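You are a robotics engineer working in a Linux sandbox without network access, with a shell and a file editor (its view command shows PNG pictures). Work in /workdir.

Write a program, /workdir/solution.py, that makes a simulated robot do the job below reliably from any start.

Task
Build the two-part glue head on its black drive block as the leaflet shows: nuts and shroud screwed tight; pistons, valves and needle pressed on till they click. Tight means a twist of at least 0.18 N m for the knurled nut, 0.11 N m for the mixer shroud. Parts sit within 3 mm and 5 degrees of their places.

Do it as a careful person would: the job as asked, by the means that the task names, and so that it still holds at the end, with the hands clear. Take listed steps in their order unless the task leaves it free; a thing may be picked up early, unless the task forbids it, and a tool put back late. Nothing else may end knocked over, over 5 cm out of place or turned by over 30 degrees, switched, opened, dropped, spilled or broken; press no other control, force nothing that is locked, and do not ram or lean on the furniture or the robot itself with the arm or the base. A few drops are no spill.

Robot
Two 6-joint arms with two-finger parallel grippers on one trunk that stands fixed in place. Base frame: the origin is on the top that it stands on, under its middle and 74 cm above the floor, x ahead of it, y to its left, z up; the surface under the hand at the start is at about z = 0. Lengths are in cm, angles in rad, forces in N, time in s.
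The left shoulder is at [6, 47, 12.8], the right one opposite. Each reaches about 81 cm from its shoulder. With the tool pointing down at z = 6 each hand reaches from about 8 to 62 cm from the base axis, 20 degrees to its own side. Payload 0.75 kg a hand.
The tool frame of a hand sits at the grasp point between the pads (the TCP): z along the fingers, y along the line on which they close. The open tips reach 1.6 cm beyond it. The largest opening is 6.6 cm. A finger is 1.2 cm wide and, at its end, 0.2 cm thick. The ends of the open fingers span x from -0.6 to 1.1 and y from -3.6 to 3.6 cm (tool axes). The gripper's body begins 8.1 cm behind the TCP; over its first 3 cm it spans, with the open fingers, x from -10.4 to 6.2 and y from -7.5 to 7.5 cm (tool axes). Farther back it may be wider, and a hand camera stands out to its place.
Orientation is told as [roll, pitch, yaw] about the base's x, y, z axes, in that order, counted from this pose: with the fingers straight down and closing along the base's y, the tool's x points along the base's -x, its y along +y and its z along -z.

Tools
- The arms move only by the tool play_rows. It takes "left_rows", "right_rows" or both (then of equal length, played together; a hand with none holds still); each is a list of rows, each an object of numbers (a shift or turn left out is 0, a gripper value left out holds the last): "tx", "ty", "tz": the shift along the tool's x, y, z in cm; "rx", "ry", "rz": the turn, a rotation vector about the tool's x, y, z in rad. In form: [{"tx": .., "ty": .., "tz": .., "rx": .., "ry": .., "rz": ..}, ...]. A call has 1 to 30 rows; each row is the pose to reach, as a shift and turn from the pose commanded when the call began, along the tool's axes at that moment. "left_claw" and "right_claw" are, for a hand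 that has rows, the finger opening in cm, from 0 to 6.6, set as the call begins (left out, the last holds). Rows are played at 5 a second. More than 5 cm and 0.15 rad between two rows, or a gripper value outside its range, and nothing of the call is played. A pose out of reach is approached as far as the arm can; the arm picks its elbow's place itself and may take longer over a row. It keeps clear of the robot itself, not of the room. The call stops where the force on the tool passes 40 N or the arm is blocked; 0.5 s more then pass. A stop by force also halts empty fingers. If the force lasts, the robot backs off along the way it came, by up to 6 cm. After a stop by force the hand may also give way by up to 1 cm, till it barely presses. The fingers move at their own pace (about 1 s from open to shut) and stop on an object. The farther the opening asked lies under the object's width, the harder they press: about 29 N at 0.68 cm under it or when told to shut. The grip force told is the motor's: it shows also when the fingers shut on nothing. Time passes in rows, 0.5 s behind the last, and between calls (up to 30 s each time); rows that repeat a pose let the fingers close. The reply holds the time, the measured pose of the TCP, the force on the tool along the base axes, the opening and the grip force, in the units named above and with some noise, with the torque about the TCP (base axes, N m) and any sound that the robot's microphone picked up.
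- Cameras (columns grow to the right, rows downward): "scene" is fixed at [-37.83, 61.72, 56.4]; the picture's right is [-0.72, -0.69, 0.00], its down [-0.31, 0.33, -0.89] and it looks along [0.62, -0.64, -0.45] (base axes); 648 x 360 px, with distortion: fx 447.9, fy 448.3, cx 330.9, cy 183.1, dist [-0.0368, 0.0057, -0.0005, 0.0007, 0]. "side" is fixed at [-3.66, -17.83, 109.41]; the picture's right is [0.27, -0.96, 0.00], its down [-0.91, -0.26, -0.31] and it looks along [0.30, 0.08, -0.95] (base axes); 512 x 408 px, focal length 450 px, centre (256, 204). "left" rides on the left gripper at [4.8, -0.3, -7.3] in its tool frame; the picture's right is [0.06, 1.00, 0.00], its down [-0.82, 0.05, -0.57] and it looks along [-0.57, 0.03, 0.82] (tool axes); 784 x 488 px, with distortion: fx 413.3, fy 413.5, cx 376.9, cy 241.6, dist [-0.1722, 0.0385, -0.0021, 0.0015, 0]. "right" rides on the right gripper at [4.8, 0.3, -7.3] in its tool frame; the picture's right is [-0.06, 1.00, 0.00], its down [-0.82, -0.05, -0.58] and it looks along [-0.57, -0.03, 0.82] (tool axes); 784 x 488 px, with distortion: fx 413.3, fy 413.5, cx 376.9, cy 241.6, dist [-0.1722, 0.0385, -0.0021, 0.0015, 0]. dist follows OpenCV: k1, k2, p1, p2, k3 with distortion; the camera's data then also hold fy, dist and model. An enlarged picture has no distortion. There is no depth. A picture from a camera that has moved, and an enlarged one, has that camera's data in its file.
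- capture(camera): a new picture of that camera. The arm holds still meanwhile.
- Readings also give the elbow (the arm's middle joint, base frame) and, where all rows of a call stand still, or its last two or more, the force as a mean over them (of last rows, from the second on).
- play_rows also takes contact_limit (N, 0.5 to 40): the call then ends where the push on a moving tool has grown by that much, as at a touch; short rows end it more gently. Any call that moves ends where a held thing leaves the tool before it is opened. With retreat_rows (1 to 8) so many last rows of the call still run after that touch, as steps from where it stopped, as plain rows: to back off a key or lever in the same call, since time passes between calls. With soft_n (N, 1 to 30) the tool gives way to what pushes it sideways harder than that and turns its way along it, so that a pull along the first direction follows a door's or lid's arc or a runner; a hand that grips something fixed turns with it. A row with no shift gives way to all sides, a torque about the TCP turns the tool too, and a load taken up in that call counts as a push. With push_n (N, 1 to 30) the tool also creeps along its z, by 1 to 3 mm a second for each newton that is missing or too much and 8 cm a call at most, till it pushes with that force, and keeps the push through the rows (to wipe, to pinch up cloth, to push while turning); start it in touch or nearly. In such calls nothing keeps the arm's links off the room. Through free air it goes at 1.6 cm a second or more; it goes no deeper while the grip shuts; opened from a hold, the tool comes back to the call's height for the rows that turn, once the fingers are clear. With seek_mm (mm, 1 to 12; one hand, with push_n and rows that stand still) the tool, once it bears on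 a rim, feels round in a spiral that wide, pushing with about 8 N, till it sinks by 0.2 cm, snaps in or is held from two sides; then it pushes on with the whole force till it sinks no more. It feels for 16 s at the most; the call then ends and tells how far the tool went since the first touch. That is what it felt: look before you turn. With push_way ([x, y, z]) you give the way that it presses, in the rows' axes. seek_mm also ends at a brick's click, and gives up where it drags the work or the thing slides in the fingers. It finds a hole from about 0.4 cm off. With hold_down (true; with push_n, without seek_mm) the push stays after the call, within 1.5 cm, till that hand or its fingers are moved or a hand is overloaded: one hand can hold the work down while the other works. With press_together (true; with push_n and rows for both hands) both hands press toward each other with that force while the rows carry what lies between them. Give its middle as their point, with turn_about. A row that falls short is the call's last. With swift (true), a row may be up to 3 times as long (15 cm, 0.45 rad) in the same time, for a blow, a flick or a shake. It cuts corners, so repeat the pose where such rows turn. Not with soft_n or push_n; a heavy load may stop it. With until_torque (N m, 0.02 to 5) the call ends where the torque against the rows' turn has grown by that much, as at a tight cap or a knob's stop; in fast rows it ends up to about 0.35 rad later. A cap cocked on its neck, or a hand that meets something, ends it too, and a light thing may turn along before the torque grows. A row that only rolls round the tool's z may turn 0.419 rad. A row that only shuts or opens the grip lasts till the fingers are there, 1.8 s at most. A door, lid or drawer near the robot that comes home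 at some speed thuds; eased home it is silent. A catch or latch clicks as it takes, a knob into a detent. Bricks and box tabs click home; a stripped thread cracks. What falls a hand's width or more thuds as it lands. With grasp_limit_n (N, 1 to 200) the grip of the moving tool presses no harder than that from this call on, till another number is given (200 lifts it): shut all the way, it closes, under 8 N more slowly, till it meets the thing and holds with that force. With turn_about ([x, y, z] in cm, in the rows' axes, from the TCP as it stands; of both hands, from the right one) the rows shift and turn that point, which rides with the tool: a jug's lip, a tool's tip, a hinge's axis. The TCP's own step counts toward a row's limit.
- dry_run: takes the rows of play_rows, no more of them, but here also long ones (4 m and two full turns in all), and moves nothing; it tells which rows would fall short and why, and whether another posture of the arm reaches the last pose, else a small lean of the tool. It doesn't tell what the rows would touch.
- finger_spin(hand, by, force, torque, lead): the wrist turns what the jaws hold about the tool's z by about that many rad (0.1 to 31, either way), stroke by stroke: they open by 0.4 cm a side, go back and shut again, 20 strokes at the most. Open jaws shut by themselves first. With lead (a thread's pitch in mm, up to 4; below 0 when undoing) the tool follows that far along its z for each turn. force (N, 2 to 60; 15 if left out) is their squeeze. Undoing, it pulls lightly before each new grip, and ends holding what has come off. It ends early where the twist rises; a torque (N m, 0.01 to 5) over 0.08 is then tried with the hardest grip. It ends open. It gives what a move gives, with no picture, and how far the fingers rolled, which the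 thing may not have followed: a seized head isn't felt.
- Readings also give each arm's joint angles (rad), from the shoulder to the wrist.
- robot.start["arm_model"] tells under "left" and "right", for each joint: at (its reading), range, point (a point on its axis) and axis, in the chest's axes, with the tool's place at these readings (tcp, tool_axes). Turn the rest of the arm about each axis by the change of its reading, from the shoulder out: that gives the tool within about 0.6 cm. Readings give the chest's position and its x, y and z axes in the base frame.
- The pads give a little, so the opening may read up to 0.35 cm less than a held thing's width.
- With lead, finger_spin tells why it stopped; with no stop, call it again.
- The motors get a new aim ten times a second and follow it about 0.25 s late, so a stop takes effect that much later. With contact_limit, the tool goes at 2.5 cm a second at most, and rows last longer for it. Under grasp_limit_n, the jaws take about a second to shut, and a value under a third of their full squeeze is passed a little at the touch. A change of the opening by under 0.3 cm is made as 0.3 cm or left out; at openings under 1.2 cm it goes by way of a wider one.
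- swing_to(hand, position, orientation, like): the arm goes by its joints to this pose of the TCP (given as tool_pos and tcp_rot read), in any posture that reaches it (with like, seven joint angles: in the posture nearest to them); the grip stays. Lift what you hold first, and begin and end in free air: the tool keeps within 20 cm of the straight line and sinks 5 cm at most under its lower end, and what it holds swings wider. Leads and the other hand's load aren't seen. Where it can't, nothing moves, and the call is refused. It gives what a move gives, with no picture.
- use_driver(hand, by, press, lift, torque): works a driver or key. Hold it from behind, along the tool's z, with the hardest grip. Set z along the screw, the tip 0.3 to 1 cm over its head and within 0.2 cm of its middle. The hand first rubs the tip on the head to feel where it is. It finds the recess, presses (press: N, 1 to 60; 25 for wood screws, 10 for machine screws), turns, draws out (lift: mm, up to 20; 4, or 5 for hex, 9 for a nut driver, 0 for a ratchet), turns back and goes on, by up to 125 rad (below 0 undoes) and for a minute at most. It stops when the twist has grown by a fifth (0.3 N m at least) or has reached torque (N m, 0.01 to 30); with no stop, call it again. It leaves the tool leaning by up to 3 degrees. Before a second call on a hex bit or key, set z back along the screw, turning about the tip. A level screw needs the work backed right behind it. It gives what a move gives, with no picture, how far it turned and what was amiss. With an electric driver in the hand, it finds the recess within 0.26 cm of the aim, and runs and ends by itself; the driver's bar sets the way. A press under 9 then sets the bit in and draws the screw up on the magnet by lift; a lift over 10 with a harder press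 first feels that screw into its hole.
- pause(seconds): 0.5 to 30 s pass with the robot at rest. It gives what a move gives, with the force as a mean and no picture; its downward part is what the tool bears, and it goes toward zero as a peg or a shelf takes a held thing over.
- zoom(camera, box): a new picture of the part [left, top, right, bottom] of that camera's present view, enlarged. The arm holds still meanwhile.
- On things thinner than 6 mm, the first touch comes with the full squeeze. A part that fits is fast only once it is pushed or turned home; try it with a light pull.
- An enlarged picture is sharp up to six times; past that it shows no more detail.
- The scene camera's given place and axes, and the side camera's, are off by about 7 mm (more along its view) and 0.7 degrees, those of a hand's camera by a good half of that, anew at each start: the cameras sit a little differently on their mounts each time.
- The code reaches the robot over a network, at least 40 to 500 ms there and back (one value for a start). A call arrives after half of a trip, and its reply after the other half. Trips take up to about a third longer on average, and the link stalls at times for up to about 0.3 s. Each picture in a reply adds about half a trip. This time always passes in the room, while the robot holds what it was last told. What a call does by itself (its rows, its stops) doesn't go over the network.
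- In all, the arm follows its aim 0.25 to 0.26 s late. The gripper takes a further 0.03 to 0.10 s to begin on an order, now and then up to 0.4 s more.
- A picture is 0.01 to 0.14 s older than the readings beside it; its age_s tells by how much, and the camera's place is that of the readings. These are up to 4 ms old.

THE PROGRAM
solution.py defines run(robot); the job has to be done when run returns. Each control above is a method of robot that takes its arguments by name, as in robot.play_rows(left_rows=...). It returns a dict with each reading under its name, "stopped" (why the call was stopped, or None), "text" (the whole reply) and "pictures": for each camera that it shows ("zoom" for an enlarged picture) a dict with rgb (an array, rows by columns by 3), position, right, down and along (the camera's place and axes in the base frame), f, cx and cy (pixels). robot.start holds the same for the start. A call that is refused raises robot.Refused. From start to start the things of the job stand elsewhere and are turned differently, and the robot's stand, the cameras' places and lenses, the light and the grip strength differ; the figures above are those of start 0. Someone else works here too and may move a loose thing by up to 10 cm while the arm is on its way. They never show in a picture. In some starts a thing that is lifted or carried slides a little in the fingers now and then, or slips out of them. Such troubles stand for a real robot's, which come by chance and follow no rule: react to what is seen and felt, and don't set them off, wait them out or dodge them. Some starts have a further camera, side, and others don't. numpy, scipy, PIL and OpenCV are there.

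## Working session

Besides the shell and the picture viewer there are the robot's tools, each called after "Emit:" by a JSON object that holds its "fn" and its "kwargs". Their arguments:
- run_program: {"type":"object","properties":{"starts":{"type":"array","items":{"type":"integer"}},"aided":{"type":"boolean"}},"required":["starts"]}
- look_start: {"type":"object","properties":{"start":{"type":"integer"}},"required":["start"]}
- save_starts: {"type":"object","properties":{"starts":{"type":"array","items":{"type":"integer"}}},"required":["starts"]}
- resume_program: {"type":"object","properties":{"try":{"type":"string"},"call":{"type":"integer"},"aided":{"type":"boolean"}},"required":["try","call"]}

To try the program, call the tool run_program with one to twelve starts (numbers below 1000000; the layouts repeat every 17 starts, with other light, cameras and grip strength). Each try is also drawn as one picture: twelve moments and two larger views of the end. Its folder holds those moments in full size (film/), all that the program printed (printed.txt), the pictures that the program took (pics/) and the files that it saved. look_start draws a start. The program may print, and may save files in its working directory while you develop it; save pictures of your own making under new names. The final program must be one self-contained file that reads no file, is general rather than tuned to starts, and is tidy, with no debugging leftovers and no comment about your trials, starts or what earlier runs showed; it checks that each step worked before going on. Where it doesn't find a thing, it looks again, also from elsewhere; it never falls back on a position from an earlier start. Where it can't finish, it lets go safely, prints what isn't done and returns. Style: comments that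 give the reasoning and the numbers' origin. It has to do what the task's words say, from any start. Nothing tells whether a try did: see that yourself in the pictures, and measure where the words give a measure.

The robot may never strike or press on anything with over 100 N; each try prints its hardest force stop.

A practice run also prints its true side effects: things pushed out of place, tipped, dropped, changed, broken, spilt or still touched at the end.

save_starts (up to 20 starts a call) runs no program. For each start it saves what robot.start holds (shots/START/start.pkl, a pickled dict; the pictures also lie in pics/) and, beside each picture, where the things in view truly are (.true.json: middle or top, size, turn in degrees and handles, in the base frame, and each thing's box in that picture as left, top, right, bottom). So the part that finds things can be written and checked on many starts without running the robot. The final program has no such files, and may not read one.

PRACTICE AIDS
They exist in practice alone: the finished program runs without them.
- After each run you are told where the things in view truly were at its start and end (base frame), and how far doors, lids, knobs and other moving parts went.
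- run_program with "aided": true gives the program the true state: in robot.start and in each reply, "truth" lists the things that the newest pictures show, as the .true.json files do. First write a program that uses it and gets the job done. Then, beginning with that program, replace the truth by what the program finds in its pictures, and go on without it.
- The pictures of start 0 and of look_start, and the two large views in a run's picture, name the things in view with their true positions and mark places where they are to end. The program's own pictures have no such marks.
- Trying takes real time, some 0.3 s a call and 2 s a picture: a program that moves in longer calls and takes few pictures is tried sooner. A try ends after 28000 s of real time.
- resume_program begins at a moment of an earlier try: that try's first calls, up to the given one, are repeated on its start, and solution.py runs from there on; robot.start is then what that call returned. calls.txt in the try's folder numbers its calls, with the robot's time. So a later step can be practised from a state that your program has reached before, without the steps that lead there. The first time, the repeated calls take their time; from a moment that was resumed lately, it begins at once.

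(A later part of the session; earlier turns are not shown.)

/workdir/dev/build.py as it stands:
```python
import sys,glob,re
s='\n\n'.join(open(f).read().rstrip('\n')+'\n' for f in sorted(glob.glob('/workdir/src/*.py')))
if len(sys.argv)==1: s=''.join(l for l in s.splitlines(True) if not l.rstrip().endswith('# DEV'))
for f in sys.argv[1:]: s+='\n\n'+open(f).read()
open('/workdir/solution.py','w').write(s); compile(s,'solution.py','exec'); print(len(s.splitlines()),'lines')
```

```bash
cd /workdir; ls dev; wc -l src/*.py; ls runs | tail -15
```

```text
__pycache__
aim.py
ba.pkl
ba.py
blockfit.py
blocks.pkl
blocks.py
body.py
body10.py
body2.py
body3.py
body4.py
body5.py
body6.py
body7.py
body8.py
body9.py
build.py
cal
cal2.py
cal4.py
calls.py
caltest.py
col.pkl
colstat.py
cr.py
crops.py
crs.py
dl.py
e1.py
e10.py
e2.py
e3.py
e4.py
e5.py
e6.py
e7.py
e8.py
e9.py
ed.py
ev.py
exa.py
falltest.py
final_v1.py
findtest.py
fr.py
fr2.py
fr3.py
fr4.py
fric.py
fric2.py
ft.py
grip1.py
hue.pkl
hue.py
hue2.py
hue3.py
inb.pkl
inb.py
inb2.py
inb3.py
inh.py
inhand.pkl
inhand.py
inhand2.py
inhand_fits.pkl
ins.py
kin1.pkl
kin1.py
layouts.py
lead.pkl
lead.py
lead2.py
lead3.py
lead4.py
lead5.py
lg.sh
lt.py
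lt2.py
mock.py
mont.py
needle.py
needle2.py
needle3.py
needle4.py
needle_views.pkl
plandiag.py
plantest.py
plot.py
poses005.pkl
prof.py
rc.py
ref.py
rough.py
showlog.py
slides.py
st.py
sv.py
t1.py
t6.py
t60.py
t67.py
t68.py
tw.py
valve.py
vis0.py
vs.py
    19 src/00_head.py
   130 src/10_geometry.py
   261 src/20_arm.py
   226 src/30_things.py
   124 src/35_room.py
   174 src/40_grasps.py
   126 src/50_view.py
    62 src/55_fit.py
   199 src/56_find.py
    39 src/58_calibrate.py
   214 src/60_cell.py
   237 src/70_handling.py
   149 src/75_screwing.py
   212 src/80_job.py
  2172 total
044_start113
044_start114
044_start115
045_start108
045_start111
045_start114
045_start116
045_start117
045_start118
045_start119
045_start120
045_start121
045_start122
045_start123
045_start124
```

```bash
cd /workdir; python3 dev/build.py; wc -l solution.py; awk 'length>120' solution.py | head; grep -n "DEV\|log(" solution.py | head; grep -n -i "start [0-9]\|trial\|run 0\|earlier run\|truth" solution.py | head; python3 -m pyflakes solution.py 2>/dev/null | head; diff <(cat dev/final_v1.py) solution.py | wc -l
```

```text
2170 lines
2170 solution.py
1051:    light = np.log(rgb + np.float32(10))
1053:    usual = np.log([[60., 100, 93]] * 100)   # counts only if hardly any mat is in view
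384
```

```bash
cd /workdir; sed -n 1,410p solution.py
```

```text
"""Builds the two-part glue head on its drive block.

Lengths are in cm, angles in rad, forces in N.  A pose is a 4x4 matrix.
"""
import functools
import itertools

import cv2
import numpy as np
from scipy.optimize import least_squares, lsq_linear
from scipy.sparse.csgraph import dijkstra
from scipy.spatial.transform import Rotation

X, Y, Z = np.eye(3)
CHANCE = np.random.default_rng(0)   # makes a second attempt differ from the first


class Trouble(Exception):
    """A step did not work out; the caller decides whether to try again."""


# ---------------------------------------------------------------- geometry

def unit(v):
    v = np.asarray(v, float)
    return v / (np.linalg.norm(v, axis=-1, keepdims=True) + 1e-12)


def turn(vector):
    """Rotation matrix of a rotation vector."""
    return Rotation.from_rotvec(np.asarray(vector, float)).as_matrix()


def turn_of(matrix):
    """Rotation vector of a rotation matrix or a pose."""
    return Rotation.from_matrix(matrix[..., :3, :3]).as_rotvec()


def about(axis, angle):
    """Rotation(s) about the coordinate axis 0, 1 or 2."""
    c, s = np.cos(angle), np.sin(angle)
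    i, j = (axis + 1) % 3, (axis + 2) % 3
    R = np.zeros(np.shape(angle) + (3, 3))
    R[..., axis, axis] = 1
    R[..., i, i], R[..., j, j], R[..., j, i], R[..., i, j] = c, c, s, -s
    return R


def pose(position=(0, 0, 0), rotation=np.eye(3)):
    position = np.asarray(position, float)
    T = np.zeros(np.broadcast_shapes(position.shape[:-1], rotation.shape[:-2]) + (4, 4))
    T[..., :3, :3], T[..., :3, 3], T[..., 3, 3] = rotation, position, 1
    return T


def inverse(T):
    R = np.swapaxes(T[..., :3, :3], -1, -2)
    return pose(-(R @ T[..., :3, 3:])[..., 0], R)


def carry(T, points):
    """Points of the frame T, told in T's parent frame."""
    return np.asarray(points) @ np.swapaxes(T[..., :3, :3], -1, -2) + (
        T[..., None, :3, 3] if T.ndim > 2 else T[:3, 3])


def shifted(T, by):
    return pose(by) @ T


def swung(T, point, angle):
    """The pose T turned about the vertical through a point of its own."""
    pivot = carry(T, point)
    return pose(pivot, about(2, angle)) @ shifted(T, -pivot)


def heading_of(direction):
    return np.arctan2(direction[1], direction[0])


def scattered(points, count, taken):
    """Indices of points that each lie as far as can be from those taken before."""
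    distance, chosen = np.linalg.norm(points[:, None] - taken, axis=2).min(1), []
    for _ in range(count):
        chosen.append(distance.argmax())
        distance = np.minimum(distance, np.linalg.norm(points - points[chosen[-1]], axis=1))
    return chosen


# ---------------------------------------------------------------- kinematics
# Sizes and axes are those of robot.start["arm_model"].  The left arm mirrors the right one.

TOOL_DOWN = np.diag([-1., 1, -1])
UPPER_ARM, FOREARM, HAND = np.array([6., 0, 30]), 30., 19.98
# The waist may only turn from -1.14 to 1.34 before the arm meets its own stand.  The wrist is kept
# bent one way, off the straight posture where rows would leave its two roll joints undecided.
WAIST_STOP = 1.336
JOINT_LOW = np.array([-1.05, -1.2, .45, -2.4, .2, -2.95])
JOINT_HIGH = np.array([1.325, 1.15, 2.95, 2.4, 2.12, 2.95])


class Chain:
    """Closed-form kinematics of one arm, for one posture or an array of them.

    errors: how the arm differs from its model: in its six joint readings, in the lengths of upper arm
    and forearm, and by a shift and a turn of the shoulder.
    """

    def __init__(self, side, errors=np.zeros(14)):
        self.mirror = -1 if side == 'left' else 1
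        self.offsets, self.upper, self.fore = errors[:6], UPPER_ARM + Z * errors[6], FOREARM + errors[7]
        self.shoulder = pose([6, -47 * self.mirror, 12.8] + errors[8:11], turn(errors[11:]))

    def links(self, q):
        """Elbow, wrist and tool pose."""
        q = np.moveaxis(q + self.offsets, -1, 0)
        R = self.shoulder[:3, :3] @ about(2, self.mirror * q[0]) @ about(1, q[1])
        elbow = self.shoulder[:3, 3] + R @ self.upper
        R = R @ about(1, q[2])
        wrist = elbow + R[..., 2] * self.fore
        R = R @ about(2, self.mirror * q[3]) @ about(1, q[4]) @ about(2, self.mirror * q[5])
        return elbow, wrist, pose(wrist + R[..., 2] * HAND, R)

    def tool(self, q):
        return self.links(q)[2]

    def solve(self, T):
        """Joint angles for a tool pose; NaN where it is beyond the stretched arm."""
        T = inverse(self.shoulder) @ T
        upper, fore, bend = np.linalg.norm(self.upper), self.fore, np.arctan2(self.upper[0], self.upper[2])
        x, y, z = np.moveaxis(T[..., :3, 3] - T[..., :3, 2] * HAND, -1, 0)
        waist, out = np.arctan2(y, x), np.hypot(x, y)
        span = np.hypot(out, z)
        with np.errstate(invalid='ignore'):
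            lift = np.arctan2(out, z) - bend - np.arccos((upper ** 2 + span ** 2 - fore ** 2) / (2 * upper * span))
            elbow = np.pi + bend - np.arccos((upper ** 2 + fore ** 2 - span ** 2) / (2 * upper * fore))
        M = np.swapaxes(about(2, waist) @ about(1, lift + elbow), -1, -2) @ T[..., :3, :3]
        return np.stack([self.mirror * waist, lift, elbow,
                         self.mirror * np.arctan2(M[..., 1, 2], M[..., 0, 2]),
                         np.arccos(np.clip(M[..., 2, 2], -1, 1)),
                         self.mirror * np.arctan2(M[..., 2, 1], -M[..., 2, 0])], -1) - self.offsets

    def jacobian(self, q):
        """Shift of the TCP and turn of the tool, in base axes, for each joint."""
        T, moved = self.tool(q), self.tool(q + 1e-5 * np.eye(6))
        return np.c_[moved[:, :3, 3] - T[:3, 3], turn_of(moved @ inverse(T))].T / 1e-5


def joint_room(q):
    """How far a posture is from the nearest joint limit; negative outside or out of reach."""
    return np.nan_to_num(np.minimum(q - JOINT_LOW, JOINT_HIGH - q).min(-1), nan=-1.)


# ---------------------------------------------------------------- one arm

OPEN, TCP = 6.6, np.zeros(3)
TOUCH = 3.   # N: in free air the hand never seems to bear down this hard
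ROW_KEYS = ('tx', 'ty', 'tz', 'rx', 'ry', 'rz')
# N m per rad by which each joint gives way, as the force readings show it.
STIFFNESS = np.array([43., 265, 227, 78, 37, 10.4])


def gap(a, b):
    """Shift and turn, in base axes, from the pose b to the pose a."""
    return np.r_[a[:3, 3] - b[:3, 3], turn_of(a @ inverse(b))]


def plus(T, way):
    """The pose T after such a shift and turn."""
    return pose(T[:3, 3] + way[..., :3], turn(way[..., 3:]) @ T[:3, :3])


class Arm:
    """Moves one arm to true tool poses, in spite of its sag, friction and joint offsets."""

    def __init__(self, robot, side):
        self.robot, self.side = robot, side
        self.chain = self.true = Chain(side)   # as the robot takes the arm to be, and as it is
        # The camera in the tool's frame: as its pictures tell it, and as it truly sits.
        self.told_mount = self.mount = pose([4.79, .28 * self.chain.mirror, -7.31], about(2, .06 * self.chain.mirror)
                                            @ about(1, -.613) @ about(2, np.pi / 2))
        self.claw = OPEN
        self.clicked = False         # whether a part has been heard to snap home, and not to pop off again
        self.read(robot.start)
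        self.rebase()

    def rebase(self):
        """Guesses the commanded pose, which rows start from but no reading tells: at first, and after a stop."""
        self.slack = np.zeros(6)     # where each joint stands in its friction band, -1 to 1
        self.bias = np.zeros(6)      # lead of the commanded pose that the model doesn't explain
        self.aim = self.aim_for(self.q)
        self.checks = 0              # how many long moves have bettered the guess

    def read(self, reply):
        def value(name):
            return np.array(reply[f'{self.side}_{name}'], float)
        q = np.delete(value('joint angles'), 2)   # the third reading is no joint of this arm
        told = pose(value('tool_pos'), Rotation.from_euler('xyz', value('tcp_rot')).as_matrix() @ TOOL_DOWN)
        # The angles come in steps of 1.5 mrad, the position to 0.1 mm: use both.
        weight = np.repeat([100., 1000.], 3)
        self.q = q + np.linalg.lstsq(np.r_[self.chain.jacobian(q) * weight[:, None], np.eye(6) * 1600],
                                     np.r_[gap(told, self.chain.tool(q)) * weight, np.zeros(6)], rcond=None)[0]
        self.opening, self.force, self.torque = float(value('opening')), value('contact_force'), value('torque')
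        self.reply = reply
        heard = str(reply.get('heard'))
        self.clicked = (self.clicked or 'snap' in heard or 'click' in heard) and 'pop' not in heard

    def tool(self, q=None):
        """The true tool pose, now or at the motor angles q."""
        return self.true.tool(self.q if q is None else q)

    def solve(self, T):
        return self.true.solve(T)

    def reach_for(self, tools):
        """Postures for these tool poses.  Where the arm would have to stretch, the hand leans about its TCP."""
        tools = np.array(tools)
        for _ in range(20):
            postures = self.solve(tools)
            short = ~(postures[:, 2] > JOINT_LOW[2] - .05)
            if not short.any():
                break
            outward = np.cross(tools[short, :3, 2], tools[short, :3, 3] - self.true.shoulder[:3, 3])
            tools[short, :3, :3] = turn(.02 * unit(outward)) @ tools[short, :3, :3]
        return postures

    def drag(self, q):
        """Each joint's sag, and half the width of its friction band.

        Measured by moving to and fro in free air: the sag goes with the moment of the arm's weight,
        and so does the shoulder's friction.
        """
        elbow, wrist, T = self.chain.links(q + np.r_[np.zeros((1, 6)), 1e-4 * np.eye(6)])
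        height = elbow[:, 2] + .3 * wrist[:, 2] + 1.2 * T[:, 2, 3]
        moment = (height[1:] - height[0]) / 1e-2
        return .021 * moment, np.array([2, 3.3 + 11 * abs(moment[1]), 6.5, 3.4, 3.6, 3]) / 1000

    def aim_for(self, q, slack=0.):
        """The pose to command so that the motors come to the angles q."""
        sag, friction = self.drag(q)
        return plus(self.chain.tool(q + sag + slack * friction), self.bias)

    def send(self, **arguments):
        try:
            self.read(self.robot.play_rows(**arguments))
        except self.robot.Refused as why:
            raise Trouble(f'the robot refused a move ({why})') from why

    def play(self, aims, claw=None, **options):
        """Plays commanded poses as rows, 30 to a call.  Tells whether all of them were played."""
        rows, last = [], self.aim
        for aim in aims:   # rows may be 5 cm and 0.15 rad long
            step = gap(aim, last)
            count = int(max(np.linalg.norm(step[:3]) / 4.8, np.linalg.norm(step[3:]) / .145)) + 1
            rows += [plus(last, step * k / count) for k in range(1, count + 1)]
            last = aim
        for part in np.array_split(np.array(rows), -(-len(rows) // 30)):
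            steps = inverse(self.aim) @ part
            arguments = {f'{self.side}_rows': [dict(zip(ROW_KEYS, map(float, row)))
                                               for row in np.c_[steps[:, :3, 3], turn_of(steps)]]}
            if claw is not None:
                self.claw = arguments[f'{self.side}_claw'] = float(np.clip(claw, 0, OPEN))
            self.send(**arguments, **options)
            self.aim, claw = part[-1], None
            if self.reply.get('stopped') or 'out of reach' in self.reply['text']:
                self.rebase()
                return False
        return True

    def follow(self, postures, pace=3.5, claw=None, free=True, **options):
        """Moves along a joint path in rows of about `pace` cm.  Tells whether it got to the end.

        The aim leads each joint by its sag and friction.  What is then left between aim and reading
        in free air is kept as a bias for moves nearby; what is left on average, the guess was off by.
        """
        far = np.linalg.norm(gap(self.tool(postures[-1]), self.tool())[:3]) > 8
        if far:
            self.bias = np.zeros(6)
        aims, slack, q = [], self.slack, self.q
        for goal in np.minimum(postures, [WAIST_STOP] + [np.inf] * 5):
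            fine = np.linspace(q, goal, 9)
            T = self.chain.tool(fine)
            step = inverse(T[:-1]) @ T[1:]
            count = int(8 * max(np.linalg.norm(step[:, :3, 3], axis=1).max() / pace,
                                np.linalg.norm(turn_of(step), axis=1).max() / .125,
                                np.abs(fine[1] - fine[0]).max() / .16)) + 1
            for row in np.linspace(q, goal, count + 1)[1:]:
                slack = np.clip(slack + (goal - q) / count / .0012, -1, 1)
                aims.append(self.aim_for(row, slack))
            q = goal
        if not self.play(aims, claw, **options):
            return False
        self.slack = slack
        if free and self.bearing() < TOUCH:
            if far:
                self.checks += 1
                self.aim = plus(self.aim, gap(self.aim_for(self.q, slack), self.aim) * max(1 / (self.checks + .5), .2))
            self.bias += gap(self.aim, self.aim_for(self.q, slack))
        return True

    def line(self, goal, step=1.):
        """Postures along the straight line from the present tool pose to the goal."""
        T = self.tool()
        way = gap(goal, T)
        share = np.linspace(0, 1, int(max(np.linalg.norm(way[:3]) / step, np.linalg.norm(way[3:]) / .1)) + 2)[1:, None]
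        postures = self.reach_for(plus(T, share * way))
        if np.isnan(postures).any() or np.abs(np.diff(np.r_[[self.q], postures], axis=0)).max() > 1:
            raise Trouble('a straight move leaves the reach of the arm')
        return postures

    def slide(self, goal, pace=1.5, claw=None, **options):
        """Moves the tool straight to the goal through free air."""
        if not self.follow(self.line(goal, pace * .95), pace, claw, **options):
            raise Trouble('the hand met something')

    def miss(self, goal, point=TCP):
        """How far a point of the tool, and its turn, are from where the goal has them."""
        return gap(goal @ pose(point), self.tool() @ pose(point))

    def nudge(self, goal, point):
        """One small correction that puts sideways accuracy first.

        Turning a big joint round means crossing its whole friction band, which spoils more than it
        mends; so those only go on the way they last went, and the others make up for them.
        """
        J = self.true.jacobian(self.q)
        J[:3] += np.cross(J[3:].T, self.tool()[:3, :3] @ point).T
        weight = np.diag([50., 50, 10, 150, 150, 150])
        one_way = np.sign(self.slack) * [0, 1, 1, 0, 1, 0]
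        low, high = np.where(one_way > 0, 0, -np.inf), np.where(one_way < 0, 0, np.inf)
        high[0] = WAIST_STOP - self.q[0]
        step = lsq_linear(np.r_[weight @ J, np.eye(6) * 60], np.r_[weight @ self.miss(goal, point), np.zeros(6)],
                          (low, high)).x
        if not self.follow([self.q + step] * 2):
            raise Trouble('the hand met something')

    def creep(self, goal, within, point=TCP):
        """Comes down to the goal in ever smaller steps that each mend the last one's error, or till it touches."""
        miss = self.miss(goal, point)
        if np.hypot(*miss[:2]) > .35:
            self.slide(shifted(goal, Z * max(-miss[2] - .4, 1.3)))
        drop = -self.miss(goal, point)[2]
        if drop > .45:   # this sets all joints going the way of the descent
            self.slide(shifted(goal, Z * min(drop - .35, .6)))
        for tried in range(9):
            miss = self.miss(goal, point)
            within += .02 * (tried > 3)   # each step scatters by up to a millimetre of its own
            if np.hypot(*miss[:2]) < within and -miss[2] < .1 + within or self.bearing() > TOUCH:
                break
            self.nudge(shifted(goal, Z * np.clip(-miss[2] - .1, 0, .35 / 3 ** tried)), point)

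    def arrive(self, goal, point=TCP):
        """Creeps to a goal, and starts over from just above it if that ends badly.  Tells whether it is there."""
        for attempt in range(3):
            drop = -self.miss(goal, point)[2]
            if attempt or drop < -.2:
                self.slide(shifted(goal, Z * max(drop + .9, 1.3)))
            self.creep(shifted(goal, .06 * attempt * Z), .08, point)
            if self.bearing() > TOUCH:
                self.relax()
            miss = self.miss(goal, point)
            if np.hypot(*miss[:2]) < .14 + .05 * attempt and abs(miss[2]) < .22 + .05 * attempt:
                return True
        return False

    def bearing(self):
        """With how many newtons, at the least, the hand bears down on something.

        The force reading is made of the joints' torques, as if it acted at the wrist.  What the shoulder
        gives beyond its own friction (measured while going down in free air) is good to a newton.
        """
        axis = self.chain.jacobian(self.q)[3:, 1]
        lever = np.cross(axis, self.chain.links(self.q)[1] - self.chain.shoulder[:3, 3]) / 100
        friction = .26 + 61 * abs(self.drag(self.q)[0][1])
        return (lever @ self.force + axis @ self.torque + friction) / min(lever[2], -.2)

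    def pushing(self, force, q, point):
        """The pose to command so that a point of the tool, held at the posture q, exerts a force."""
        load = np.r_[force, np.cross(self.tool(q)[:3, :3] @ point, force)]
        bend = self.chain.jacobian(q).T @ load / 100 / STIFFNESS
        return self.aim_for(q + bend, np.clip(bend / .01, -1, 1))

    def ramp(self, aim, rows):
        """Commanded poses that lead evenly from the present one to another."""
        return [plus(self.aim, gap(aim, self.aim) * k / rows) for k in range(1, rows + 1)]

    def press(self, force, goal, point, rows=3):
        """Pushes a point of the tool down with about this force, and steers it over the goal meanwhile."""
        miss = self.miss(goal, point)
        if self.bearing() > TOUCH:   # under load the arm drifts aside, and a thin part would buckle
            self.bias[:2] += np.clip(.7 * miss[:2], -.15, .15)
        aim = self.pushing(-force * Z, self.reach_for([shifted(goal, -Z * miss[2])])[0], point)
        self.play(self.ramp(aim, rows) + [aim])

    def relax(self):
        """Takes the strain out of the arm, so that it doesn't jump when the fingers open."""
        self.slack = np.zeros(6)
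        self.play(self.ramp(self.aim_for(self.q), 2))

    def roll(self, angle, claw=None, wait=0, **options):
        """Turns the last joint alone, once the fingers have had `wait` rows to move.  Tells if it got there."""
        angles = np.r_[np.zeros(wait), np.linspace(0, angle, 2 + int(abs(angle) / .41))[1:]]
        arguments = {f'{self.side}_rows': [{'rz': float(value)} for value in angles]}
        if claw is not None:
            self.claw = arguments[f'{self.side}_claw'] = float(claw)
        self.send(**arguments, **options)
        self.aim = self.aim @ pose(rotation=about(2, angle))
        if self.reply.get('stopped'):
            self.rebase()
        return not self.reply.get('stopped')
```

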